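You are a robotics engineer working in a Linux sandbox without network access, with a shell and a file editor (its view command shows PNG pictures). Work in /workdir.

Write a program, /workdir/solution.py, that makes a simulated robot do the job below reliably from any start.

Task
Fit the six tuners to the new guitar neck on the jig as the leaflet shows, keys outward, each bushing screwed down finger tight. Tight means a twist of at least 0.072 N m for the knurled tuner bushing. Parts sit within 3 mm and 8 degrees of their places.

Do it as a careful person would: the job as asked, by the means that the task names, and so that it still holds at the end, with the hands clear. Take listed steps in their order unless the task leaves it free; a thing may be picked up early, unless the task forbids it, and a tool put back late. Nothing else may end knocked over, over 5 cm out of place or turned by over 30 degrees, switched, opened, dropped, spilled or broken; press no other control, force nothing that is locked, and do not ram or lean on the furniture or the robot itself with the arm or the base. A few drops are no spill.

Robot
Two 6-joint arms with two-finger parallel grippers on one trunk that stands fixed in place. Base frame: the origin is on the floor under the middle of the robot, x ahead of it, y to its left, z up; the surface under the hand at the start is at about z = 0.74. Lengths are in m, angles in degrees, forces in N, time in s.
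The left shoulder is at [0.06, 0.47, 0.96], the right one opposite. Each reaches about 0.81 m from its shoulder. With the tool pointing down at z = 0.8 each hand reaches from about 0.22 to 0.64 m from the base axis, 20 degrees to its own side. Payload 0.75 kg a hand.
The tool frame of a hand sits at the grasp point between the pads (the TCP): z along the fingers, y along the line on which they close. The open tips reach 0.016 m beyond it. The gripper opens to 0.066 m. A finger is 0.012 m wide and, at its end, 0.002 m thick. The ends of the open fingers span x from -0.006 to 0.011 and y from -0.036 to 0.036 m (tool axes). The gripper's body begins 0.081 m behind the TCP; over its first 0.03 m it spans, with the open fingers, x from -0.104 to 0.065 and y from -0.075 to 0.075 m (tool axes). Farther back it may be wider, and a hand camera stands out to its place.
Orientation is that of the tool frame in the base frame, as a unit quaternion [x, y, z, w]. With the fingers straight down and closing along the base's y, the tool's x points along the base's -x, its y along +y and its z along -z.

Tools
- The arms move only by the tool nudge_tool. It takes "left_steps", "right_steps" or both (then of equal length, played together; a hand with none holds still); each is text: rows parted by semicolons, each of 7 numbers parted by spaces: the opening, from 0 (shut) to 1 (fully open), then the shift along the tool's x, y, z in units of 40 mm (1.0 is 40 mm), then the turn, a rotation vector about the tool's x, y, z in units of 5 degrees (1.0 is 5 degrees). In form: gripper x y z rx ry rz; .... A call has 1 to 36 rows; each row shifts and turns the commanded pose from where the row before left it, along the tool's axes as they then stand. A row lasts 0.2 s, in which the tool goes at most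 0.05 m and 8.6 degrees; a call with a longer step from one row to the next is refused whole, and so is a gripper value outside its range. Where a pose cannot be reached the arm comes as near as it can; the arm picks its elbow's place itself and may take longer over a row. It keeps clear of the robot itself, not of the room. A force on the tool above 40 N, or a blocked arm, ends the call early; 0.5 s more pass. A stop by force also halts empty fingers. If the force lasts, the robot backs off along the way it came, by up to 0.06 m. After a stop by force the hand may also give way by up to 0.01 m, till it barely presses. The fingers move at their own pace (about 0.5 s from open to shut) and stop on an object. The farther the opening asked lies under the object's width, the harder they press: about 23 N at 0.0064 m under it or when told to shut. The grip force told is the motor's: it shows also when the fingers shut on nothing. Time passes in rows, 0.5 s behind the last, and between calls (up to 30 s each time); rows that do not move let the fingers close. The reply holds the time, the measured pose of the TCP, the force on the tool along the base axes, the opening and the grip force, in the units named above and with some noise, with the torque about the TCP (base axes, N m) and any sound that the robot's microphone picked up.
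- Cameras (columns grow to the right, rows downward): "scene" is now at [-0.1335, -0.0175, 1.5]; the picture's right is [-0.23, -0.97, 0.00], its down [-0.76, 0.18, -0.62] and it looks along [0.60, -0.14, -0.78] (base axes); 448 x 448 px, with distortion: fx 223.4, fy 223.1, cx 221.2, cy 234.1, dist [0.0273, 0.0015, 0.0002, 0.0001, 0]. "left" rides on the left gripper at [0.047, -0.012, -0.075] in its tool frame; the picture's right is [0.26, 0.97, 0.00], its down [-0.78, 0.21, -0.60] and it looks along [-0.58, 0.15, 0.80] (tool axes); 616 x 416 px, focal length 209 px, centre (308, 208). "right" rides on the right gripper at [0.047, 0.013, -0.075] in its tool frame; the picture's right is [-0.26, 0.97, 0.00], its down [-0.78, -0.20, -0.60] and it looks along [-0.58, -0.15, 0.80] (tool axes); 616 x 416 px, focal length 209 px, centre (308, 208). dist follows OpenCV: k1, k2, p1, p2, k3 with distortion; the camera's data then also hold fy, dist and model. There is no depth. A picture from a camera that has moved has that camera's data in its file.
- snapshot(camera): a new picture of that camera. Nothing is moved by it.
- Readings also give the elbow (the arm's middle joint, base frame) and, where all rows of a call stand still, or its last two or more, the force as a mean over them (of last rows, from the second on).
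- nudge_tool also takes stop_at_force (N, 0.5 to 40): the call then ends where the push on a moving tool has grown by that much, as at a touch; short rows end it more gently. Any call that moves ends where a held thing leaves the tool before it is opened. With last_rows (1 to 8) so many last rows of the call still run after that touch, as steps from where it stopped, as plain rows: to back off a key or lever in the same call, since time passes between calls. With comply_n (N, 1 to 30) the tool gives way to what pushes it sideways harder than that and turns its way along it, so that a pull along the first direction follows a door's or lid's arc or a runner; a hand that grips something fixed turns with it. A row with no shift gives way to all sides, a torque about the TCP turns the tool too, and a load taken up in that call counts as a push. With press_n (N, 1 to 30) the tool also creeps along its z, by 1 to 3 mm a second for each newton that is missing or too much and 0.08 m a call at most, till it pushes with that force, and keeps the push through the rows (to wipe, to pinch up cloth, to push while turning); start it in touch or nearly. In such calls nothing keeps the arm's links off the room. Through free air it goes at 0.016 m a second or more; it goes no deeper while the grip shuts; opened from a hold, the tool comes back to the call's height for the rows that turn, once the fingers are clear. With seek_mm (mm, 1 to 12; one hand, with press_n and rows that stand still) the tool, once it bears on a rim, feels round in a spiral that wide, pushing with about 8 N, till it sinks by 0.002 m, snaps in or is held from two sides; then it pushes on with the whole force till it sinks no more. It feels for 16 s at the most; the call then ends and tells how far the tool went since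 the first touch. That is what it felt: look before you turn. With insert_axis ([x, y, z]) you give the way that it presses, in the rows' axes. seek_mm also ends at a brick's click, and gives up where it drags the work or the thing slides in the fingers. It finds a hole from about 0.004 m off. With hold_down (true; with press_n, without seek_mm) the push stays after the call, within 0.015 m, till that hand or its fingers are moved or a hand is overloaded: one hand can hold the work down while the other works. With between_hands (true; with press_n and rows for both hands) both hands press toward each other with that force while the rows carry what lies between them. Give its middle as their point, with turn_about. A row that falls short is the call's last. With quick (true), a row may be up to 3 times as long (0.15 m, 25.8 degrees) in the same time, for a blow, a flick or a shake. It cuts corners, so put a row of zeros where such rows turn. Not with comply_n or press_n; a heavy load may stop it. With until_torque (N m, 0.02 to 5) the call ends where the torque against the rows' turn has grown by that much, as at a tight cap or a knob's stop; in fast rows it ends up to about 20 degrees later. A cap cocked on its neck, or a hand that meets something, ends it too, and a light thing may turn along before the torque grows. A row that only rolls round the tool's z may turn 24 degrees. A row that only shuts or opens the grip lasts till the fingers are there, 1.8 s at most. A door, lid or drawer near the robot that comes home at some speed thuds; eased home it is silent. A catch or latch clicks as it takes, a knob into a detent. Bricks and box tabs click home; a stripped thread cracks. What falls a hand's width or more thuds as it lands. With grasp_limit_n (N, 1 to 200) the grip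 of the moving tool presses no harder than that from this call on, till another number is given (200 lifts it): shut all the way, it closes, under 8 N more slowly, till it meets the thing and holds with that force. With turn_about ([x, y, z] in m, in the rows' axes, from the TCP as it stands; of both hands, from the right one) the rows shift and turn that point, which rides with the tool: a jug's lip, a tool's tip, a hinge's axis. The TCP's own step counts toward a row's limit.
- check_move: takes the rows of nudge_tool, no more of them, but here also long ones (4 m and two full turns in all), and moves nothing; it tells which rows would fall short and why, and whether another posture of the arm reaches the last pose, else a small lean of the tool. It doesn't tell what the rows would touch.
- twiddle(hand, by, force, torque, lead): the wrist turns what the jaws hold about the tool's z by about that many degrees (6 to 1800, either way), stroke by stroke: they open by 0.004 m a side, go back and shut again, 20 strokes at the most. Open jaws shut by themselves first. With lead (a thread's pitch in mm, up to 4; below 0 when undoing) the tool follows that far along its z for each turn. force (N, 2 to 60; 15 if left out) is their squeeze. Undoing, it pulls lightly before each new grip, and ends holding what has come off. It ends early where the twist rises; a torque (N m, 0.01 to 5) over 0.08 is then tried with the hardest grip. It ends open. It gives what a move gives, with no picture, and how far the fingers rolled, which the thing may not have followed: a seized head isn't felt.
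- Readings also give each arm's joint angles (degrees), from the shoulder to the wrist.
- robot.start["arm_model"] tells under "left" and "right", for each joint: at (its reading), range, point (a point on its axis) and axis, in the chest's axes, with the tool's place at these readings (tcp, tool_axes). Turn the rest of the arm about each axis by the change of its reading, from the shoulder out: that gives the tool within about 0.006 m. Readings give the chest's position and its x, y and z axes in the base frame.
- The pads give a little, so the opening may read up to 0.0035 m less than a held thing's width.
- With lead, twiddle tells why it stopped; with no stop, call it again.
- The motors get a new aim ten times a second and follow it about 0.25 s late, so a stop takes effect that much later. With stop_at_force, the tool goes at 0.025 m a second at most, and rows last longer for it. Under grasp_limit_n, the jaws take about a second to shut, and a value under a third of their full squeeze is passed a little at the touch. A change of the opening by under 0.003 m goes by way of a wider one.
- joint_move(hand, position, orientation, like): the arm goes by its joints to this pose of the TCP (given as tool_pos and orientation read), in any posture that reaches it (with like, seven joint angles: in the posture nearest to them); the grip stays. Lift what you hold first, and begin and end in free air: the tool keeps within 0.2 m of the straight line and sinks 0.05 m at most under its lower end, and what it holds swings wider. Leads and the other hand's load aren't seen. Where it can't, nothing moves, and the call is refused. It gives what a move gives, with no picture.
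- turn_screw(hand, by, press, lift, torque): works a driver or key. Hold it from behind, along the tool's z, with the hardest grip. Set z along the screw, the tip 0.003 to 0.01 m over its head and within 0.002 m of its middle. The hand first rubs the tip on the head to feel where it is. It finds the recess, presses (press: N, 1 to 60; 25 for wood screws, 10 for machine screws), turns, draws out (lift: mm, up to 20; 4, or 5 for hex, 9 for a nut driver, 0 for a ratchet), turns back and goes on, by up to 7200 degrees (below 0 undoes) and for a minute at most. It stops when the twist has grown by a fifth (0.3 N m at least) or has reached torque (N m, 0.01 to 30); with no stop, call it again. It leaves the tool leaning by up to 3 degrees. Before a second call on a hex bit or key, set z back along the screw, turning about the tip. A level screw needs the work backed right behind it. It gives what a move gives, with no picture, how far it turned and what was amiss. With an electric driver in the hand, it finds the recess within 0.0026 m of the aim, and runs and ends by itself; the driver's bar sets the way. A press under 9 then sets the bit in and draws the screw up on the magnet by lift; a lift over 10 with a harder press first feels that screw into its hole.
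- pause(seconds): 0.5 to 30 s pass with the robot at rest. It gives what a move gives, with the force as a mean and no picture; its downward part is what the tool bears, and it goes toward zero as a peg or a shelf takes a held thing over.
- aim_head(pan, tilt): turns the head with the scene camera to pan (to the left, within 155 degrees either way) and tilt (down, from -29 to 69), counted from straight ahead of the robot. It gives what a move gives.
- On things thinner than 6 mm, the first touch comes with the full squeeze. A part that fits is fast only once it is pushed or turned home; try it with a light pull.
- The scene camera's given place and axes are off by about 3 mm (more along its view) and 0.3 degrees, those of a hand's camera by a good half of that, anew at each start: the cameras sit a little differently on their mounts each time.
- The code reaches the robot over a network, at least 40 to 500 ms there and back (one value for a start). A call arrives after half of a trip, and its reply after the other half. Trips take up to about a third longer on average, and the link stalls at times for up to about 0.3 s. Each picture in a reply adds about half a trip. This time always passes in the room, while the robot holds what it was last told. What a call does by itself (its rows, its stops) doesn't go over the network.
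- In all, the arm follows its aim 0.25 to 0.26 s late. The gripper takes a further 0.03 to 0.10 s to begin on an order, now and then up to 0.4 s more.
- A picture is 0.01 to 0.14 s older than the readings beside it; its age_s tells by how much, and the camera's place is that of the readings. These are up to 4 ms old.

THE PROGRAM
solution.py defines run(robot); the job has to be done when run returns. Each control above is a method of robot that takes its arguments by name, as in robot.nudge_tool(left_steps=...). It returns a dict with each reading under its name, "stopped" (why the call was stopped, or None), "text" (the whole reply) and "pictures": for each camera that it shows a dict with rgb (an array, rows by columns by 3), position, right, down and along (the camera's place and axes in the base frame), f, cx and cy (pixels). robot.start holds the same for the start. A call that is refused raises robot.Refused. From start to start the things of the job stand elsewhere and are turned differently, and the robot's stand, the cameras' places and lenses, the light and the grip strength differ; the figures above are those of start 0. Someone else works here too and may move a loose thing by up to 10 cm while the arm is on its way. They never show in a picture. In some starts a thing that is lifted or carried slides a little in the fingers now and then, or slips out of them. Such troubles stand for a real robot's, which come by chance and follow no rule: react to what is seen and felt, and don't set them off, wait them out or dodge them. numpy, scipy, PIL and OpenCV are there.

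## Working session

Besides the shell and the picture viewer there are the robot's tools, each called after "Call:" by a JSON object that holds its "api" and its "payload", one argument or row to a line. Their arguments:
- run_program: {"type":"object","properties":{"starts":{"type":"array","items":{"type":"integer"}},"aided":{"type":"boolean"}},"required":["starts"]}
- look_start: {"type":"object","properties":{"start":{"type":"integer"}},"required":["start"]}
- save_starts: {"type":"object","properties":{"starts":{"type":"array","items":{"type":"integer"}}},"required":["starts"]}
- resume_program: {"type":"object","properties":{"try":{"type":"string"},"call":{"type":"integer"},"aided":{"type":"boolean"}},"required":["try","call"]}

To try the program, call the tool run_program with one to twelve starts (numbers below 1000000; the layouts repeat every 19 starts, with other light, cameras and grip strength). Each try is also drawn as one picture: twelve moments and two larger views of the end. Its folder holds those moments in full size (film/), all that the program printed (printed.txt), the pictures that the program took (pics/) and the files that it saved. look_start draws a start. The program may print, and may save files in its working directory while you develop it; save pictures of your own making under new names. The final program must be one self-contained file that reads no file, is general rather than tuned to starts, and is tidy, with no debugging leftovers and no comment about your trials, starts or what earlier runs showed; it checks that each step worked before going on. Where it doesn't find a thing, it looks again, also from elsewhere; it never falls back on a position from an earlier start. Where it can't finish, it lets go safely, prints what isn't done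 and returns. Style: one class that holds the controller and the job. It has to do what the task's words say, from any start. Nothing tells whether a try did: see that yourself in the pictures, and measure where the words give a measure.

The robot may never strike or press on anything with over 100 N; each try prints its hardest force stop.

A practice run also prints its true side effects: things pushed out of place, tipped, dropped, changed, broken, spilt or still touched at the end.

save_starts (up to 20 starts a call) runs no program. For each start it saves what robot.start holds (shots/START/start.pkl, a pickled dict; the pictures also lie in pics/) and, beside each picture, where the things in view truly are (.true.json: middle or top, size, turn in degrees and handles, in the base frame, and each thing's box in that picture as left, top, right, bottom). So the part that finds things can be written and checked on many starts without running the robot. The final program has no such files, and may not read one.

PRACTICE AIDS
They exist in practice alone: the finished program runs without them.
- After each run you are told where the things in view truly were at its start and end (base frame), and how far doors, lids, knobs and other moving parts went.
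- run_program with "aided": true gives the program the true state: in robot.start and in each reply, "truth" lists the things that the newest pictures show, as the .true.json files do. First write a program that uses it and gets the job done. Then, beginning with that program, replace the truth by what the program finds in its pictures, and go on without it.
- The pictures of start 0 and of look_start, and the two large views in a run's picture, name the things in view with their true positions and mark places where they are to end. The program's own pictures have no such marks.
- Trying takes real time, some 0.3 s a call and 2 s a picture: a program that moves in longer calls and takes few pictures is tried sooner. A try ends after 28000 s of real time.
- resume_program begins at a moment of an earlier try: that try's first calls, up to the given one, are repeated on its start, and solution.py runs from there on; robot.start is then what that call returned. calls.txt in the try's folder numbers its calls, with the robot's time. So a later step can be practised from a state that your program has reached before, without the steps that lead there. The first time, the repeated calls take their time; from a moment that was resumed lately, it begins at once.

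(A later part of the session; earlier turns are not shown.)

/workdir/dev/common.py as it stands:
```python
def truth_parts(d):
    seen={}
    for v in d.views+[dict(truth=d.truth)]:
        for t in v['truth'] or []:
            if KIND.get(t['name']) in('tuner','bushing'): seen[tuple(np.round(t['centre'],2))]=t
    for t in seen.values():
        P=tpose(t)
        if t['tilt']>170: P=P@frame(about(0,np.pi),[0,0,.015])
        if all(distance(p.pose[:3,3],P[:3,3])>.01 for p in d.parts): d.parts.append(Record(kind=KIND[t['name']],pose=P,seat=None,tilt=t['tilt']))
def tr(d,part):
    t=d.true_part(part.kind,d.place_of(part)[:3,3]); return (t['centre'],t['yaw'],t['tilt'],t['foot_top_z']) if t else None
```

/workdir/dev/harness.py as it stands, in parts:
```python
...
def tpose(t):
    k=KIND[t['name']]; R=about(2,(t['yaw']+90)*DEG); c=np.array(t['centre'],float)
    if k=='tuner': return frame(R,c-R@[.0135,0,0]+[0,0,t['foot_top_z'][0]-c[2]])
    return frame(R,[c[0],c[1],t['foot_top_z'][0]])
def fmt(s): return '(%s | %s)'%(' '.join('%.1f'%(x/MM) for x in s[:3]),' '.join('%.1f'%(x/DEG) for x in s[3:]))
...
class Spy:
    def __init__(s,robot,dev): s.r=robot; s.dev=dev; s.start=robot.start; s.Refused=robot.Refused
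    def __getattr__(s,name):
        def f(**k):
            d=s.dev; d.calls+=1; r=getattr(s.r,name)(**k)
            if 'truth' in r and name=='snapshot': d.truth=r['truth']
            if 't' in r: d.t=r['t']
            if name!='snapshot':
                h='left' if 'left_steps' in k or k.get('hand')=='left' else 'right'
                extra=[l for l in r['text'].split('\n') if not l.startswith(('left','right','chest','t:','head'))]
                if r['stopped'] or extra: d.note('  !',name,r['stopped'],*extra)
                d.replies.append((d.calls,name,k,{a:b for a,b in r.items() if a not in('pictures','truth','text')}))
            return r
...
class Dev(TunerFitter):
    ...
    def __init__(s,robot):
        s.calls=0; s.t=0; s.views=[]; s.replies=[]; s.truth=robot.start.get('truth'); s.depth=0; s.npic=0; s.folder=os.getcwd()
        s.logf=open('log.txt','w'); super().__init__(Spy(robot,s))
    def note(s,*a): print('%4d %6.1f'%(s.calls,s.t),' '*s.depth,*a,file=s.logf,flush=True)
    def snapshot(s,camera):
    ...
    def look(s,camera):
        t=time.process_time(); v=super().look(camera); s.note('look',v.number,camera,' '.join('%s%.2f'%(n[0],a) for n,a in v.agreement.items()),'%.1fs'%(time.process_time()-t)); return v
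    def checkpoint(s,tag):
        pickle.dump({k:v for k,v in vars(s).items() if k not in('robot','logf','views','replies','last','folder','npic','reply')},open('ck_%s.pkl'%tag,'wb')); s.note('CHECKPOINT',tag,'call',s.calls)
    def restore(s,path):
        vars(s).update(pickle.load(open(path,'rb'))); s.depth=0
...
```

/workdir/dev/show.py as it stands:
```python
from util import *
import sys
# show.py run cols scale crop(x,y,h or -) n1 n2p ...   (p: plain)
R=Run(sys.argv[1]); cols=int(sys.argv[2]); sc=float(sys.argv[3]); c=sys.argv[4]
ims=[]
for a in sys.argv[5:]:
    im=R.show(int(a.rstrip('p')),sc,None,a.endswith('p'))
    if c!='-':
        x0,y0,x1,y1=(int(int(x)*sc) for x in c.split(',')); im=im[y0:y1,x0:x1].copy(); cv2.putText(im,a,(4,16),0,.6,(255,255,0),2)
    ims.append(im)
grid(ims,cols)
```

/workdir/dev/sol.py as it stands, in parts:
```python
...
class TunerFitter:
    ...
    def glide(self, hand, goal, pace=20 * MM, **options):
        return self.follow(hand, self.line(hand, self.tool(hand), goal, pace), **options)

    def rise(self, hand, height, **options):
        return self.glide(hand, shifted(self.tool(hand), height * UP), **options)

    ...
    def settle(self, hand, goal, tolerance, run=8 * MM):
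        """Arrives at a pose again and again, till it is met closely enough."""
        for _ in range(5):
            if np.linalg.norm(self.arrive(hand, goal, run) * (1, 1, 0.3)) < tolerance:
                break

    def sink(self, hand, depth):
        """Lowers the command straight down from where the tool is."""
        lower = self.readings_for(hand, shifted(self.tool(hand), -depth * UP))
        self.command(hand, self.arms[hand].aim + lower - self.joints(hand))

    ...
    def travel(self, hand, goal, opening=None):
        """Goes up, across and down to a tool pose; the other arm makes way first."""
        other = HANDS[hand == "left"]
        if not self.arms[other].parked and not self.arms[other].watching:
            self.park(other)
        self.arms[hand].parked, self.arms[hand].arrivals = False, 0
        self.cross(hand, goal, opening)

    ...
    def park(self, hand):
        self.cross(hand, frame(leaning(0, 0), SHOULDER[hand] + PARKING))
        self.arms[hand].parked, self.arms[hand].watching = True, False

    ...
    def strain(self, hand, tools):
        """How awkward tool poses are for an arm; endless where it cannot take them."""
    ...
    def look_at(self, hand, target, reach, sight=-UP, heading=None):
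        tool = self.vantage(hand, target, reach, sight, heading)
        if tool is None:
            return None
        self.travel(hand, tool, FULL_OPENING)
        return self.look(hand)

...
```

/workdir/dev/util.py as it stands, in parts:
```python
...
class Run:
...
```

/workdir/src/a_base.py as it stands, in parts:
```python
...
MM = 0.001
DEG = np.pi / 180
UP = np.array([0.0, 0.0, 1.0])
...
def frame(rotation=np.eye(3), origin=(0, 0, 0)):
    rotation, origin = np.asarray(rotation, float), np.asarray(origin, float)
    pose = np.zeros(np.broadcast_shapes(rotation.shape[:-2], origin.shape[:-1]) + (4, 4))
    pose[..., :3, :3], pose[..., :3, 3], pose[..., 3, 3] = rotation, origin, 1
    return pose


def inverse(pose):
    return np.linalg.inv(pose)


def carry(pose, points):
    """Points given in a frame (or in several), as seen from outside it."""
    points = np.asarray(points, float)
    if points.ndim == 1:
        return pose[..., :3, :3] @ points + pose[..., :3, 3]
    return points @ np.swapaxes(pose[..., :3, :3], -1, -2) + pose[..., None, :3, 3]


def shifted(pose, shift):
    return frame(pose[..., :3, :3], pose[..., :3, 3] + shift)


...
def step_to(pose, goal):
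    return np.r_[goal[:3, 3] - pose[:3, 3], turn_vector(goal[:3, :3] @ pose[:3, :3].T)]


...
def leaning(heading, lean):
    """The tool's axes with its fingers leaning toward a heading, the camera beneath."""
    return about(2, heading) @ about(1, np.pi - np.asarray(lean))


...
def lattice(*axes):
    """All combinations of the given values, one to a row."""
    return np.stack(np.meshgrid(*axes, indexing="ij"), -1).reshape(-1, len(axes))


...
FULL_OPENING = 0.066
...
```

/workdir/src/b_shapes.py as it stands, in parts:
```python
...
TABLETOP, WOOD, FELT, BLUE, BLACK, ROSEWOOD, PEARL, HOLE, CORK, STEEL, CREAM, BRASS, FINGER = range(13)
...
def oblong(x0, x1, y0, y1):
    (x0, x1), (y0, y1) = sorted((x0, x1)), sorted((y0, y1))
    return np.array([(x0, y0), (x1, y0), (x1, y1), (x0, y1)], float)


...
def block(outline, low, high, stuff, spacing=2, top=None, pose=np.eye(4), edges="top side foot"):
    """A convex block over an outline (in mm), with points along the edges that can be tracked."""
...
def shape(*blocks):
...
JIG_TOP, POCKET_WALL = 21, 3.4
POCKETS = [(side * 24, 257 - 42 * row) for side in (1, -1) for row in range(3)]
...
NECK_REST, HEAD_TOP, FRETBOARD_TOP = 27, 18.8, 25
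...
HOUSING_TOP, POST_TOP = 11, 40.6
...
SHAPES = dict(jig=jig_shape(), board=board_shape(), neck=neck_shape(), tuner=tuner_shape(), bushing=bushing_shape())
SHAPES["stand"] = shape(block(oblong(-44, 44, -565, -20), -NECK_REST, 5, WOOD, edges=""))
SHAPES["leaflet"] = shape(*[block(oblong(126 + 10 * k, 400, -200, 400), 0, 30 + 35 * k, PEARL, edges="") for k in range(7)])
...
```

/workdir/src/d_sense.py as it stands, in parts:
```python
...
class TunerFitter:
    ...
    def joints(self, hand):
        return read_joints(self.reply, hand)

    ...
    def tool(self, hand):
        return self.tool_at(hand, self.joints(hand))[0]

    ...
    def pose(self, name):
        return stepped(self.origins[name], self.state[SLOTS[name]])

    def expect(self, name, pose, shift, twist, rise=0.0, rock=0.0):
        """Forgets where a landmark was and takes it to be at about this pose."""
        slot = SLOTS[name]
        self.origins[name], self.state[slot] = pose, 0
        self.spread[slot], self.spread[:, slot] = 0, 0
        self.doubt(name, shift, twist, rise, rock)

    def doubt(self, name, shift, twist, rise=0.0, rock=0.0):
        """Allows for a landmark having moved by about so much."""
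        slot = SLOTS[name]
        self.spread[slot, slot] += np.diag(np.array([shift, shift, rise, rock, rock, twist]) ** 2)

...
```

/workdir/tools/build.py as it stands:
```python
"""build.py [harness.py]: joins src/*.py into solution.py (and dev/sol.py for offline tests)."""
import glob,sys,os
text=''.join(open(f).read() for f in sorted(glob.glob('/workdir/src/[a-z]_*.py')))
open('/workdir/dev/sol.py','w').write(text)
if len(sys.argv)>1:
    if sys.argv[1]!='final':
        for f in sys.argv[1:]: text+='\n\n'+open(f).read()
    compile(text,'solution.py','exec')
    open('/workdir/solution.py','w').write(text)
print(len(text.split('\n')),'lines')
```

```bash
cd /workdir; for r in 7 14 1; do echo == $r; grep -E "RESULT|AFTER|!|CHECK|^.{13}\[" runs/012_start$r/log.txt | cut -c13-220 | sed 's/  */ /g; s/RESULT//; s/ | [-0-9. ]*)/)/; s/ | [-0-9. ]*)/)/' | cut -c1-150; done; grep -B14 Traceback runs/012_start14/log.txt | cut -c1-150;  grep -A12 Traceback runs/012_start14/log.txt | grep -E "^    [a-z]"; sed -n 22,50p runs/012_start14/log.txt | cut -c1-120
```

```text
== 7
 CHECKPOINT survey call 24
 [ 43.48 48.28 64.3 -10.31 48.31 36.9 ]
  (-0.4 0.4 7.3) (0.6 -0.3 -1.2) (0.1 -0.0 0.4 | 0.6 -1.6 1.1) ([0.532, -0.068, 0.782], -90.0, 1, [0.761, 0.802]) [ 493.5 -324.99]
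 AFTER ([0.532, -0.068, 0.781], -90.0, 0, [0.761, 0.802])
 [ 44.07 37.89 96.05 -78.51 20.1 103.8 ]
  (-0.3 -0.2 6.4) (0.5 0.1 -0.6) (0.0 0.1 -0.8 | -0.1 -0.1 0.2) ([0.532, -0.11, 0.781], -90.0, 0, [0.761, 0.802]) [ 493.6 -324.78]
 AFTER ([0.533, -0.11, 0.781], -90.0, 0, [0.761, 0.802])
 [ 22.75 42.79 79.99 44.01 50.1 -89.2 ]
  (1.1 0.4 6.8) (0.3 0.4 -0.3) (0.2 -0.8 0.0 | -0.1 0.0 1.1) ([0.532, -0.151, 0.781], -89.0, 1, [0.761, 0.802]) [ 494.24 -325.13]
 AFTER ([0.532, -0.151, 0.781], -89.0, 0, [0.761, 0.802])
 [-52.1 57.51 50.89 -6.1 38.69 17.4 ]
  (0.1 -0.2 6.7) (-0.2 -0.1 1.2) (0.2 0.2 0.4 | 0.3 0.0 -0.1) ([0.458, -0.069, 0.781], 90.0, 0, [0.761, 0.802]) [ 494.17 -324.99]
 AFTER ([0.458, -0.068, 0.781], 90.0, 0, [0.761, 0.802])
 [-50.2 62.38 49.06 -42.1 30.08 61.2 ]
  (-0.7 0.1 5.5) (-0.1 -0.6 -0.0) (-0.3 -1.2 0.0 | -1.2 -0.6 0.1) ([0.458, -0.11, 0.782], 89.0, 1, [0.761, 0.802]) [ 493.89 -324.54]
 AFTER ([0.458, -0.11, 0.781], 90.0, 0, [0.761, 0.802])
 [ 27.33 33.05 98.55 51.21 34.77 -83.3 ]
  (0.5 -0.4 6.7) (0.8 -0.0 -0.9) (0.7 -0.3 -0.9 | -0.2 -0.4 -0.5) ([0.457, -0.152, 0.781], 90.0, 0, [0.761, 0.801]) [ 493.66 -325.22]
 AFTER ([0.457, -0.152, 0.781], 90.0, 0, [0.761, 0.802])
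 CHECKPOINT tuners call 194
== 14
 CHECKPOINT survey call 24
 [-39.51 59.47 52.33 16.6 24.56 -17.5 ]
  (0.7 0.3 7.1) (1.5 -2.2 2.5) (1.2 -2.4 1.9 | -0.1 -0.6 0.0) ([0.645, 0.032, 0.786], -94.0, 1, [0.765, 0.807]) [ 596.69 -175.35]
  (1.7 -1.7 9.7) (2.5 -2.2 2.0) (1.7 -1.5 2.0 | 0.2 -0.7 -0.3) ([0.647, 0.033, 0.785], -93.0, 1, [0.765, 0.806]) [ 596.9 -175.17]
  (-0.0 0.2 5.4) (1.7 -1.1 2.5) (1.7 -0.1 2.3 | 1.3 -2.6 2.2) ([0.646, 0.033, 0.785], -93.0, 1, [0.765, 0.806]) [ 597.06 -174.91]
  (0.3 0.4 5.7) (2.0 -0.9 2.3) (0.5 -0.1 2.8 | -0.0 -0.0 -0.7) ([0.646, 0.032, 0.785], -96.0, 2, [0.764, 0.806]) [ 597.02 -174.77]
  (-0.1 -0.3 6.9) (1.0 -1.3 1.8) (2.5 -0.1 1.5 | 0.0 -2.8 1.3) ([0.648, 0.033, 0.786], -92.0, 2, [0.765, 0.808]) [ 596.85 -175.05]
  (0.7 -0.7 8.3) (1.0 -1.4 1.9) (1.5 -1.1 1.7 | -0.4 -2.3 0.3) ([0.646, 0.032, 0.786], -94.0, 2, [0.765, 0.806]) [ 597.6 -174.62]
  (0.0 -0.2 5.4) (0.6 -1.3 1.7) (0.1 -0.5 2.9 | 1.0 -0.8 -1.6) ([0.645, 0.036, 0.785], -88.0, 5, [0.762, 0.808]) [ 597.64 -174.61]
  (-0.2 0.2 5.9) (1.2 -1.4 2.8) (-0.0 -0.7 3.2 | 0.4 -0.5 -0.7) ([0.646, 0.037, 0.785], -86.0, 5, [0.762, 0.807]) [ 597.61 -174.43]
  (-0.3 0.3 6.8) (1.1 -1.7 2.7) (1.2 -1.9 3.0 | -0.3 -0.4 -0.1) ([0.648, 0.036, 0.785], -87.0, 4, [0.764, 0.807]) [ 597.6 -174.03]
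  (-0.6 0.7 4.9) (0.7 -1.0 3.2) (-1.4 0.3 3.1 | 3.4 5.0 1.3) ([0.647, 0.036, 0.785], -88.0, 6, [0.762, 0.808]) [ 597.39 -173.92]
  (0.2 -0.3 7.1) (1.3 -1.5 1.8) (4.0 -0.7 1.5 | 0.9 -5.1 2.6) ([0.647, 0.035, 0.786], -89.0, 1, [0.765, 0.806]) [ 597.23 -173.96]
  (-0.1 -0.1 6.5) (0.6 -1.9 2.4) (1.9 -2.1 1.8 | -0.3 -1.0 0.9) ([0.646, 0.034, 0.785], -91.0, 3, [0.764, 0.806]) [ 597.3 -174.04]
  (-0.0 0.5 6.1) (1.0 -0.8 1.8) (2.1 -1.5 1.1 | -1.0 -0.8 -0.2) ([0.645, 0.035, 0.785], -92.0, 3, [0.763, 0.807]) [ 597.37 -174.11]
  (-0.1 -0.1 7.2) (0.6 -1.2 1.8) (0.1 -0.6 2.0 | 0.8 -0.5 0.6) ([0.644, 0.035, 0.785], -91.0, 4, [0.763, 0.807]) [ 597.44 -174.04]
  (0.6 -0.2 6.7) (1.2 -1.4 1.7) (1.7 -0.8 1.3 | 0.8 -0.7 0.3) ([0.645, 0.035, 0.785], -91.0, 4, [0.763, 0.807]) [ 597.57 -174.14]
== 1
 CHECKPOINT survey call 24
 [ 37.48 48.61 65.72 5.6 32.51 -10.7 ]
  (-0.0 0.3 6.4) (0.9 0.3 -0.5) (1.9 0.9 -1.5 | 0.4 -0.3 -0.3) ([0.582, -0.059, 0.782], -90.0, 2, [0.761, 0.803]) [ 537.12 -270.73]
  (0.2 0.1 6.9) (0.9 0.5 -1.5) (2.3 1.1 -2.6 | -0.1 -0.2 -0.0) ([0.582, -0.059, 0.781], -89.0, 2, [0.761, 0.802]) [ 536.99 -270.52]
  (0.2 0.1 6.6) (1.3 0.7 0.2) (0.8 0.7 0.9 | 0.6 -0.4 0.0) ([0.582, -0.06, 0.783], -90.0, 2, [0.762, 0.804]) [ 537.12 -270.51]
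  (0.1 0.2 7.4) (0.8 0.6 -1.4) (1.5 1.2 -2.3 | 1.3 -0.7 -0.2) ([0.583, -0.059, 0.781], -89.0, 2, [0.76, 0.803]) [ 537.02 -270.55]
  (0.0 0.4 6.7) (-0.2 0.5 -0.8) (0.7 0.5 -1.1 | 0.5 0.5 0.2) ([0.582, -0.059, 0.781], -90.0, 1, [0.761, 0.802]) [ 536.85 -270.4 ]
  (0.5 0.4 7.1) (1.1 -0.3 -0.1) (0.5 0.0 0.2 | 0.6 0.5 -0.1) ([0.583, -0.06, 0.781], -90.0, 1, [0.761, 0.802]) [ 536.93 -270.61]
  (0.1 0.1 6.7) (0.4 0.7 -0.1) (0.2 0.6 0.1 | 0.0 0.2 0.4) ([0.583, -0.059, 0.782], -90.0, 1, [0.761, 0.802]) [ 536.85 -270.66]
  (0.0 -0.1 7.2) (0.3 0.3 -0.6) (0.1 -0.1 0.3 | -0.5 1.2 0.8) ([0.583, -0.059, 0.781], -89.0, 2, [0.76, 0.802]) [ 536.79 -270.54]
  (0.2 0.3 7.1) (0.2 0.3 -0.5) (0.4 0.3 -0.1 | 0.2 0.3 0.3) ([0.583, -0.059, 0.781], -90.0, 1, [0.761, 0.802]) [ 536.74 -270.5 ]
  (-0.1 -0.0 6.7) (0.0 0.6 0.3) (0.4 1.1 -0.6 | 1.5 -2.0 -0.7) ([0.582, -0.059, 0.781], -90.0, 1, [0.761, 0.802]) [ 536.86 -270.52]
  (-0.1 0.1 6.6) (0.5 0.1 -0.2) (0.3 -0.0 -0.2 | 0.8 0.2 -0.2) ([0.583, -0.06, 0.781], -90.0, 0, [0.761, 0.802]) [ 536.76 -270.47]
  (-0.2 0.2 5.2) (1.3 1.3 3.7) (1.0 0.7 3.8 | -0.3 -0.1 0.7) ([0.583, -0.058, 0.785], -89.0, 1, [0.765, 0.806]) [ 536.76 -270.46]
  (-0.2 -0.1 6.1) (0.9 0.5 3.2) (0.5 0.4 3.7 | -0.0 0.1 0.5) ([0.583, -0.059, 0.785], -89.0, 1, [0.764, 0.805]) [ 536.8 -270.59]
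  (0.4 0.6 7.4) (1.1 1.5 3.5) (0.5 0.7 4.0 | -0.5 0.6 0.5) ([0.584, -0.058, 0.785], -90.0, 2, [0.764, 0.806]) [ 537.06 -270.5 ]
  (0.1 -0.0 5.7) (0.1 0.1 -0.1) (0.4 0.3 -0.3 | 0.1 -0.0 -0.1) ([0.582, -0.059, 0.782], -90.0, 1, [0.761, 0.802]) [ 536.93 -270.52]
  (-0.4 -0.4 4.9) (-0.5 0.4 0.1) (0.7 0.9 -0.5 | -0.3 0.1 -0.1) ([0.582, -0.059, 0.782], -90.0, 1, [0.761, 0.803]) [ 536.68 -270.64]
 203  207.7  arrive left [618  43 804]/44 0.008 -> [ 0.1  0.5 -0.5] 
 205  209.5  arrive left [618  43 804]/44 0.008 -> [-0.2 -0.4 -0.2] 
 207  211.2  arrive left [618  43 804]/44 0.008 -> [ 0.2 -0.4  0.5] 
 209  213.0  arrive left [618  43 804]/44 0.008 -> [0.6 0.  0.2] 
 211  213.9  look 43 left j0.71 0.1s
 211  213.9  measure_grip left view43 1 -> 0.4701 pinch [2.9 0.2 9.7] axis [-70.1  -0.6 -71.3]
 211  213.9  RESULT (0.6 -0.2 6.7 | -0.3 -0.1 0.1) (1.2 -1.4 1.7 | -0.3 -0.2 -0.1) (1.7 -0.8 1.3 | 0.8 -0.7 0.3) ([0.645, 0.035, 0.785], -91.0, 4, [0.
 213  215.3  look 44 left j0.59 0.6s
 213  215.3  measure_grip left view44 1 -> 0.377 pinch [3.2 0.4 9.9] axis [-53.8  -1.5 -84.3]
 215  218.5  arrive left [619  42 806]/33 0.008 -> [-2.1  0.8 -1.1] 
 217  220.4  arrive left [619  42 806]/33 0.008 -> [-0.4  4.3 -4.1] 
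 219  222.3  arrive left [619  42 806]/33 0.008 -> [-1.8 -0.3 -1.1] 
 221  224.2  arrive left [619  42 806]/33 0.008 -> [-0.5  2.7 -4.6] 
 223  226.1  arrive left [619  42 806]/33 0.008 -> [-0.7 -1.2  0.6] 
 224  226.1  Traceback (most recent call last):
    try: experiment(d)
    d.measure_grip(h,d.look(h),1); insert(d,h,part,seat); d.rise(h,14*MM)
    d.sink(h,d.place_of(part)[2,3]-S()[2,3]+2*MM); before=rel()
    self.command(hand, self.arms[hand].aim + lower - self.joints(hand))
  33   61.1    measure_grip left view13 2 -> 0.32 pinch [ 3.9 -0.3  9. ] axis [-71.8   0.4 -69.6]
  33   61.1   route tuner@[538 421 740] [621  39 761]/180 left -> leg(left n1 c1.0 [618  41 798]/46) 
  34   67.2  [-39.51  59.47  52.33  16.6   24.56 -17.5 ]
  35   67.2  look 14 left j0.77 0.4s
  35   67.2  measure_grip left view14 1 -> 0.3554 pinch [ 2.8 -0.1  8.5] axis [-72.2   0.  -69.2]
  37   69.8  arrive left [618  42 803]/46 0.008 -> [-0.4 -0.5 -0.6] 
  39   71.5  arrive left [618  42 803]/46 0.008 -> [-0.   0.7 -1.2] 
  41   73.3  arrive left [618  42 803]/46 0.008 -> [-0.1 -0.8  0.4] 
  43   75.1  arrive left [618  42 803]/46 0.008 -> [-0.1  0.4 -0.4] 
  45   76.8  arrive left [618  42 803]/46 0.008 -> [0.6 0.4 0.5] 
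  47   77.7  look 15 left j0.67 0.1s
  47   77.7  measure_grip left view15 1 -> 0.347 pinch [ 2.8 -0.1  8.5] axis [-72.2   0.  -69.2]
  47   77.7  RESULT (0.7 0.3 7.1 | -0.2 -0.1 -0.1) (1.5 -2.2 2.5 | -0.2 -0.6 -0.0) (1.2 -2.4 1.9 | -0.1 -0.6 0.0) ([0.64
  49   79.0  look 16 left j0.74 0.1s
  49   79.0  measure_grip left view16 1 -> 0.373 pinch [ 3.1 -0.1  8. ] axis [-71.6   0.4 -69.8]
  51   81.3  arrive left [618  42 803]/46 0.008 -> [-1.3 -0.8 -0.8] 
  53   83.1  arrive left [618  42 803]/46 0.008 -> [-0.   0.6  0.1] 
  55   84.8  arrive left [618  42 803]/46 0.008 -> [ 1.2 -0.   1.9] 
  57   86.6  arrive left [618  42 803]/46 0.008 -> [-0.2  0.1 -1.4] 
  59   88.4  arrive left [618  42 803]/46 0.008 -> [ 1.3 -1.5  3.2] 
  61   89.3  look 17 left j0.69 0.1s
  61   89.3  measure_grip left view17 1 -> 0.3817 pinch [ 3.5 -0.   7.2] axis [-72.1  -0.5 -69.3]
  61   89.3  RESULT (1.7 -1.7 9.7 | -0.4 -0.6 -0.0) (2.5 -2.2 2.0 | -0.5 -0.7 -0.0) (1.7 -1.5 2.0 | 0.2 -0.7 -0.3) ([0.6
  63   90.7  look 18 left j0.65 0.7s
  63   90.7  measure_grip left view18 1 -> 0.3925 pinch [ 3.2 -0.   7.7] axis [-72.3   0.1 -69.1]
  65   93.4  arrive left [619  42 803]/46 0.008 -> [-1.   0.5 -1.5] 
  67   95.2  arrive left [619  42 803]/46 0.008 -> [-0.9  0.3 -1.7] 
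  69   96.9  arrive left [619  42 803]/46 0.008 -> [-0.6 -0.1 -0.6] 
  71   98.7  arrive left [619  42 803]/46 0.008 -> [-0.   0.1 -1.1] 
```

```bash
cd /workdir/dev; python show.py 012_start14 3 3.5 220,70,400,250 12 13 13p 14 14p 15
```

```text
(no output)
```

View /tmp/m.png

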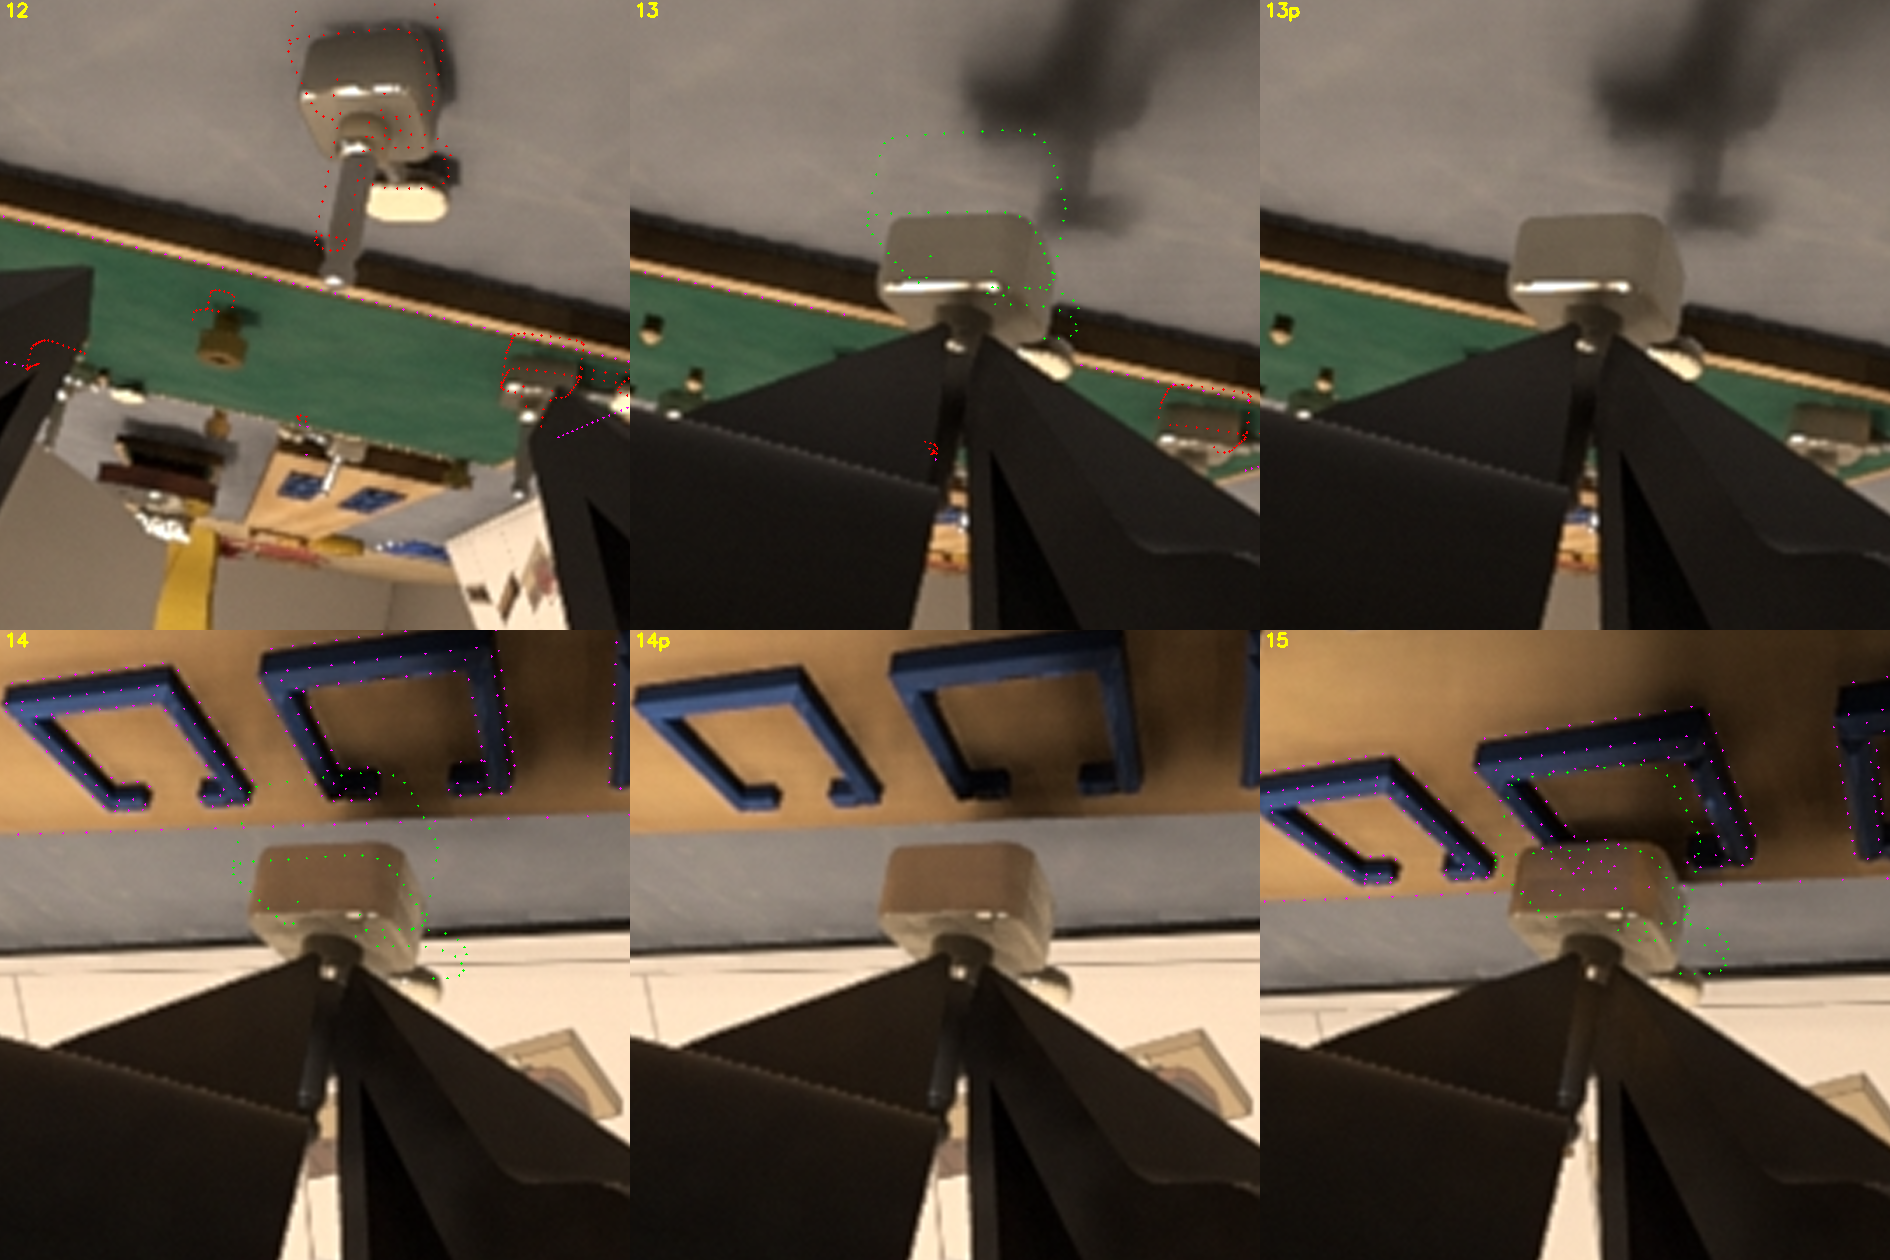

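```bash
cd /workdir; python - <<'E'
p='dev/harness.py'; s=open(p).read()
s=s.replace("""        s.logf=open('log.txt','w'); super().__init__(Spy(robot,s))
""","""        s.logf=open('log.txt','w'); ck=globals().get('RESUME')
        if ck and 't' in robot.start and robot.start['t']>1:
            s.robot,s.reply=Spy(robot,s),robot.start; s.restore('/workdir/runs/'+(ck if isinstance(ck,str) else ck[int(s.folder.split('start')[-1].split('_')[0])])+'.pkl')
        else: super().__init__(Spy(robot,s))
""")
s=s.replace("if r['stopped'] or extra: d.note('  !',name,r['stopped'],*extra)","extra=[l for l in extra if not l.startswith('stops so')]\n                if r['stopped'] or extra: d.note('  !',name,*(extra or [r['stopped']]))")
open(p,'w').write(s)
p='dev/common.py'; s=open(p).read()
s=s.replace("""    for t in seen.values():
        P=tpose(t)
""","""    b=[t for v in d.views for t in v['truth'] or [] if t['name']=='tuner board'][0]; d.gauge=(d.pose('board')[:3,3]-b['centre'])*(1,1,0)
    for t in seen.values():
        P=shifted(tpose(t),d.gauge)
""")
open(p,'w').write(s)
p='src/b_shapes.py'; s=open(p).read()
s=s.replace("""SHAPES["stand"] = shape(block(oblong(-44, 44, -565, -20), -NECK_REST, 5, WOOD, edges=""))""",
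"""SHAPES["stand"] = shape(*[block(oblong(-44, 44, *ends), -NECK_REST, top, WOOD, edges="")
                          for ends, top in (((-565, -20), -14), ((-565, -480), 5), ((-120, -20), 5))])""")
open(p,'w').write(s)
E
cat > dev/x5.py <<'E'
RESUME='012_start7/ck_tuners'
def tn(d,name='new guitar neck'):
    t=[t for t in d.truth if t['name']==name]; return t and (t[0]['centre'],t[0]['yaw'],t[0]['tilt'],t[0]['foot_top_z'])
def experiment(d):
    h='right'; arm=d.arms[h]
    G=lambda: d.pose('jig')@frame(origin=np.array([0,POCKETS[0][1],JIG_TOP+HOUSING_TOP-4])*MM)
    rel=lambda: fmt(step_to(G(),d.pose('neck')))
    hs,ls=lattice(np.array([-90,90])*DEG,np.arange(-35,26,5)*DEG).T
    grasps=frame(leaning(hs,ls),np.array([0,-290,15])*MM)
    cost=d.strain(h,d.pose('neck')@grasps)+d.strain(h,G()@grasps); k=cost.argmin(); grasp=grasps[k]; d.note(hs[k]/DEG,ls[k]/DEG,cost)
    d.look_at('left',carry(d.pose('jig'),np.array([0,215,45])*MM),.2,np.array([0,-1,-1.2])); d.arms['left'].watching=True
    d.travel(h,shifted(d.pose('neck')@grasp,50*MM*UP),FULL_OPENING); d.look(h)
    d.settle(h,shifted(d.pose('neck')@grasp,14*MM*UP),1*MM); d.sink(h,13*MM); d.grip(h,0)
    d.note(fmt(step_to(d.pose('neck')@grasp,d.tool(h))),d.reply['right_force'],d.reply['right_ft_torque'])
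    grip=inverse(d.tool(h))@d.pose('neck'); start=d.pose('neck'); d.checkpoint('neckgrip')
    def watch(cams,s=1):
        nonlocal grip
        d.expect('neck',d.tool(h)@grip,s*MM,.3*s*DEG,s*MM,.3*s*DEG)
        for c in cams: d.look(c)
        new=inverse(d.tool(h))@d.pose('neck'); d.note('NECK',rel(),'moved',fmt(step_to(d.tool(h)@grip,d.pose('neck'))),tn(d),d.reply['right_force'],d.reply['right_ft_torque'],(d.joints(h)-arm.aim)/DEG); grip=new
    d.rise(h,35*MM); watch(['right','left'],3)
    d.glide(h,shifted(start,65*MM*UP)@inverse(grip)); watch(['right','left'])
    d.glide(h,shifted(G(),62*MM*UP)@inverse(grip)); arm.arrivals=0
    for z in (50,42,38):
        d.settle(h,shifted(G(),z*MM*UP)@inverse(grip),.7*MM); watch(['right','left'])
    d.checkpoint('neckhover')
    for dz in (14,14,8,8,8):
        d.sink(h,dz*MM); d.doubt('jig',.3*MM,.05*DEG); watch(['right','left'])
    d.grip(h,FULL_OPENING); d.rise(h,60*MM); d.doubt('neck',1*MM,.3*DEG,1*MM,.3*DEG); d.look('left'); d.look('right'); d.note('END',rel(),tn(d))
    d.look_at(h,carry(d.pose('jig'),np.array([0,-290,45])*MM),.15); d.note('END',rel(),tn(d))
    d.arms['left'].watching=False; d.park(h); d.checkpoint('neck')
E
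python tools/build.py dev/harness.py dev/common.py dev/x5.py; sed -n '190,196p' runs/012_start7/calls.txt | cut -c1-100
```

```text
1502 lines
190 322.1 s snapshot
191 324.2 s nudge_tool
192 325.6 s nudge_tool
193 326.1 s snapshot
194 331.1 s nudge_tool
```

Call:
{"api": "resume_program", "payload": {
  "try": "012_start7",
  "call": 194,
  "aided": true
}}

```text
start 7: the program ran to its end; ended at 402 s after 57 calls; force stops 0; side effects: none; picture: runs/013_start7/film.png
truly, at the start (base frame, m): machine head tuner middle [0.267, 0.084, 0.76], turned 22.0 degrees; machine head tuner middle [0.589, 0.028, 0.76], turned -69.0 degrees; machine head tuner middle [0.485, 0.063, 0.772], turned -133.0 degrees; machine head tuner middle [0.504, 0.266, 0.76], turned 75.0 degrees; machine head tuner middle [0.565, 0.237, 0.76], turned 92.0 degrees; machine head tuner middle [0.278, 0.258, 0.76], turned 3.0 degrees; new guitar neck middle [0.34, -0.323, 0.781], turned -93.0 degrees; knurled tuner bushing middle [0.539, 0.072, 0.76], turned -8.0 degrees; knurled tuner bushing middle [0.319, 0.029, 0.76], turned -15.0 degrees; knurled tuner bushing middle [0.416, 0.047, 0.76], turned 56.0 degrees; knurled tuner bushing middle [0.317, 0.239, 0.747], turned -51.0 degrees; knurled tuner bushing middle [0.28, 0.194, 0.748], turned 53.0 degrees; knurled tuner bushing middle [0.407, 0.236, 0.747], turned 47.0 degrees; tuner board middle [0.425, 0.115, 0.749], turned -90.0 degrees; neck board middle [0.339, -0.346, 0.756], turned -93.0 degrees; tuner jig middle [0.495, -0.325, 0.759], turned -90.0 degrees
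truly, at the end (base frame, m): machine head tuner middle [0.533, -0.068, 0.781], turned -90.0 degrees; machine head tuner middle [0.533, -0.11, 0.781], turned -90.0 degrees; machine head tuner middle [0.533, -0.152, 0.781], turned -90.0 degrees; machine head tuner middle [0.458, -0.068, 0.781], turned 91.0 degrees; machine head tuner middle [0.458, -0.11, 0.781], turned 90.0 degrees; machine head tuner middle [0.458, -0.152, 0.781], turned 90.0 degrees; new guitar neck middle [0.496, -0.337, 0.781], turned -90.0 degrees; tuner board middle [0.425, 0.115, 0.749], turned -90.0 degrees; neck board middle [0.339, -0.346, 0.756], turned -93.0 degrees; tuner jig middle [0.495, -0.325, 0.759], turned -90.0 degrees; tuner leaflet middle [0.733, -0.257, 0.873], turned -105.0 degrees; yellow scrap tray middle [0.565, -0.732, 0.753], turned -90.0 degrees; blue mini plug middle [0.674, -0.552, 0.745], turned 90.0 degrees
```

```bash
cd /workdir; cut -c1-270 runs/013_start7/log.txt | sed 's/  */ /g'; cd dev; python - <<'E'
from util import *
R=Run('013_start7'); print(len(R.files),list(R.views))
E
```

```text
 194 331.1 90.0 0.0 [1.8 1.56 1.32 1.1 0.91 0.76 0.65 0.57 0.61 0.69 0.78 0.91 1.06 1.25 1.02 0.82 0.64 0.49 0.38 0.3 0.27 0.37 0.52 0.72 0.96 1.21]
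 196 327.7 look 1 left j0.80 n0.83 0.2s
 198 332.6 look 2 right b0.97 j0.67 n0.76 0.2s
 200 335.9 arrive right [ 338 -343 796]/0 0.008 -> [1. 1.2 1.1] 
 202 338.4 arrive right [ 338 -343 796]/0 0.008 -> [-0.1 -1. -0.5] 
 204 340.7 arrive right [ 338 -343 796]/0 0.008 -> [ 0.1 -0.3 0.3] 
 206 343.4 grip right 0 -> True width 44.1 force 32.9
 206 343.4 (-0.3 -0.2 0.7 | 0.2 -0.1 0.1) [1.1, -0.7, 6.8] [-0.05, 0.17, -0.04]
 206 343.4 CHECKPOINT neckgrip call 206
 208 344.9 look 3 right b0.96 n0.85 j0.84 0.7s
 209 344.9 look 4 left j0.79 n0.83 0.2s
 209 344.9 NECK (-145.6 13.3 27.0 | -0.2 0.4 -2.4) moved (-0.9 0.4 2.1 | 0.4 -0.3 -0.0) ([0.338, -0.324, 0.811], -93.0, 1, [0.794, 0.827]) [-0.7, -0.1, -14.5] [0.1, -0.17, -0.09] [-0.04 2.54 0.66 -0.3 -0.49 0.19]
 211 348.3 look 5 right b0.97 n0.87 j0.71 0.8s
 212 348.3 look 6 left j0.78 n0.84 0.2s
 212 348.3 NECK (-144.8 13.2 58.0 | -0.5 0.6 -2.4) moved (0.1 -0.4 -0.5 | -0.2 -0.1 -0.0) ([0.339, -0.324, 0.843], -93.0, 1, [0.824, 0.861]) [0.9, 0.1, -13.8] [0.01, -0.2, 0.01] [ 0.12 2.14 0.69 -0.18 -0.19 0.04]
 215 355.8 arrive right [ 494 -358 833]/0 0.008 -> [-2.5 -0.5 -3.8] 
 217 358.3 arrive right [ 494 -358 833]/0 0.008 -> [-0.4 -0.2 -0.8] 
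 218 358.3 look 7 right j0.97 n0.87 0.5s
 219 358.3 look 8 left n0.69 j0.90 0.2s
 219 358.3 NECK (-0.7 -0.1 46.2 | -0.4 0.0 0.1) moved (-0.1 0.2 -1.7 | -0.2 0.0 0.1) ([0.494, -0.338, 0.829], -90.0, 1, [0.812, 0.846]) [1.9, 0.8, 0.5] [-0.15, 0.21, 0.04] [-0.08 0.48 0.35 -0.41 -0.07 0.17]
 221 362.8 arrive right [ 494 -358 826]/0 0.008 -> [-0.1 -0.4 -0.6] 
 222 362.8 look 9 right j0.96 n0.87 0.7s
 223 362.8 look 10 left n0.69 j0.95 0.1s
 223 362.8 NECK (-1.1 -0.3 39.8 | -0.3 0.1 0.1) moved (-0.8 0.2 -0.9 | -0.1 0.1 0.1) ([0.494, -0.339, 0.822], -90.0, 1, [0.806, 0.838]) [1.6, -0.3, 1.0] [-0.16, 0.26, 0.03] [-0.17 0.59 0.19 -0.29 0.12 0.18]
 225 367.3 arrive right [ 495 -358 822]/0 0.008 -> [0.8 0. 0.4] 
 227 369.8 arrive right [ 495 -358 822]/0 0.008 -> [ 0.1 -0.5 -0. ] 
 228 369.8 look 11 right j0.97 n0.88 0.6s
 229 369.8 look 12 left n0.69 j0.95 0.2s
 229 369.8 NECK (-1.7 -0.1 36.2 | -0.2 -0.0 0.3) moved (0.2 0.5 -1.1 | -0.1 0.1 -0.1) ([0.494, -0.338, 0.818], -90.0, 0, [0.802, 0.834]) [3.1, -0.2, 1.3] [-0.16, 0.24, 0.05] [-0.2 0.49 0.26 -0.33 -0.03 -0.12]
 229 369.8 CHECKPOINT neckhover call 229
 231 373.0 look 13 right j0.96 n0.88 0.5s
 232 373.0 look 14 left n0.68 j0.96 0.1s
 232 373.0 NECK (-1.7 -0.0 22.6 | -0.3 0.1 0.2) moved (0.1 -0.8 0.0 | -0.1 -0.2 0.0) ([0.494, -0.338, 0.805], -90.0, 0, [0.789, 0.821]) [2.7, 0.0, 0.6] [-0.19, 0.28, 0.07] [-0.11 0.54 0.1 -0.25 0.31 -0. ]
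 234 376.3 look 15 right j0.98 n0.84 0.2s
 235 376.3 look 16 left j0.96 n0.65 0.2s
 235 376.3 NECK (-1.0 0.3 9.3 | -0.3 0.1 0.1) moved (0.3 -0.1 0.3 | -0.1 -0.1 0.0) ([0.494, -0.338, 0.791], -90.0, 0, [0.775, 0.807]) [3.1, 0.7, 1.1] [-0.17, 0.26, 0.01] [-0.09 0.57 0.1 -0.16 0.31 0.01]
 237 379.1 look 17 right j0.98 n0.84 b0.95 0.5s
 238 379.1 look 18 left j0.95 n0.63 0.4s
 238 379.1 NECK (-0.3 0.4 2.1 | -0.0 0.1 0.0) moved (0.2 0.0 -0.3 | 0.1 -0.0 -0.1) ([0.494, -0.337, 0.783], -90.0, 0, [0.768, 0.798]) [3.1, 0.5, 0.5] [-0.11, 0.26, 0.01] [-0.09 0.55 0.06 -0.06 0.28 0.03]
 240 382.6 look 19 right j0.96 n0.84 b0.95 0.4s
 241 382.6 look 20 left j0.97 n0.66 0.2s
 241 382.6 NECK (0.6 0.5 0.2 | 0.1 -0.1 -0.1) moved (0.5 0.1 1.1 | 0.1 -0.1 0.0) ([0.495, -0.337, 0.781], -90.0, 0, [0.767, 0.795]) [-0.7, -1.2, 12.2] [-0.22, 0.59, -0.01] [-0.08 -0.05 0.1 -0.07 0.67 0.14]
 243 385.7 look 21 right j0.95 n0.84 b0.96 0.5s
 244 385.7 look 22 left j0.98 n0.66 0.1s
 244 385.7 NECK (0.9 0.7 0.3 | 0.1 -0.5 0.1) moved (-1.0 -0.2 -0.2 | -0.1 0.2 0.1) ([0.496, -0.337, 0.781], -90.0, 0, [0.767, 0.795]) [-8.1, -2.5, 24.4] [-0.32, 0.32, -0.05] [-0.14 -0.93 0. -0. 1.14 -0.04]
 245 389.1 grip right 0.066 -> True width 66.0 force 0.1
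 247 391.1 look 23 left j0.95 n0.71 0.2s
 248 391.1 look 24 right j0.98 b0.95 n0.86 0.2s
 248 391.1 END (0.9 0.9 0.2 | 0.2 -0.3 0.1) ([0.496, -0.337, 0.781], -90.0, 0, [0.767, 0.795])
 250 397.6 look 25 right n0.85 j0.97 0.4s
 250 397.6 END (0.9 1.7 0.2 | 0.1 -0.4 0.1) ([0.496, -0.337, 0.781], -90.0, 0, [0.767, 0.795])
 250 397.6 park right
 251 402.1 CHECKPOINT neck call 251
25 [1, 2, 3, 4, 5, 6, 7, 8, 9, 10, 11, 12, 13, 14, 15, 16, 17, 18, 19, 20, 21, 22, 23, 24, 25]
```

```bash
cd /workdir/dev; python show.py 013_start7 2 1.5 - 11 12 23 25
```

```text
(no output)
```

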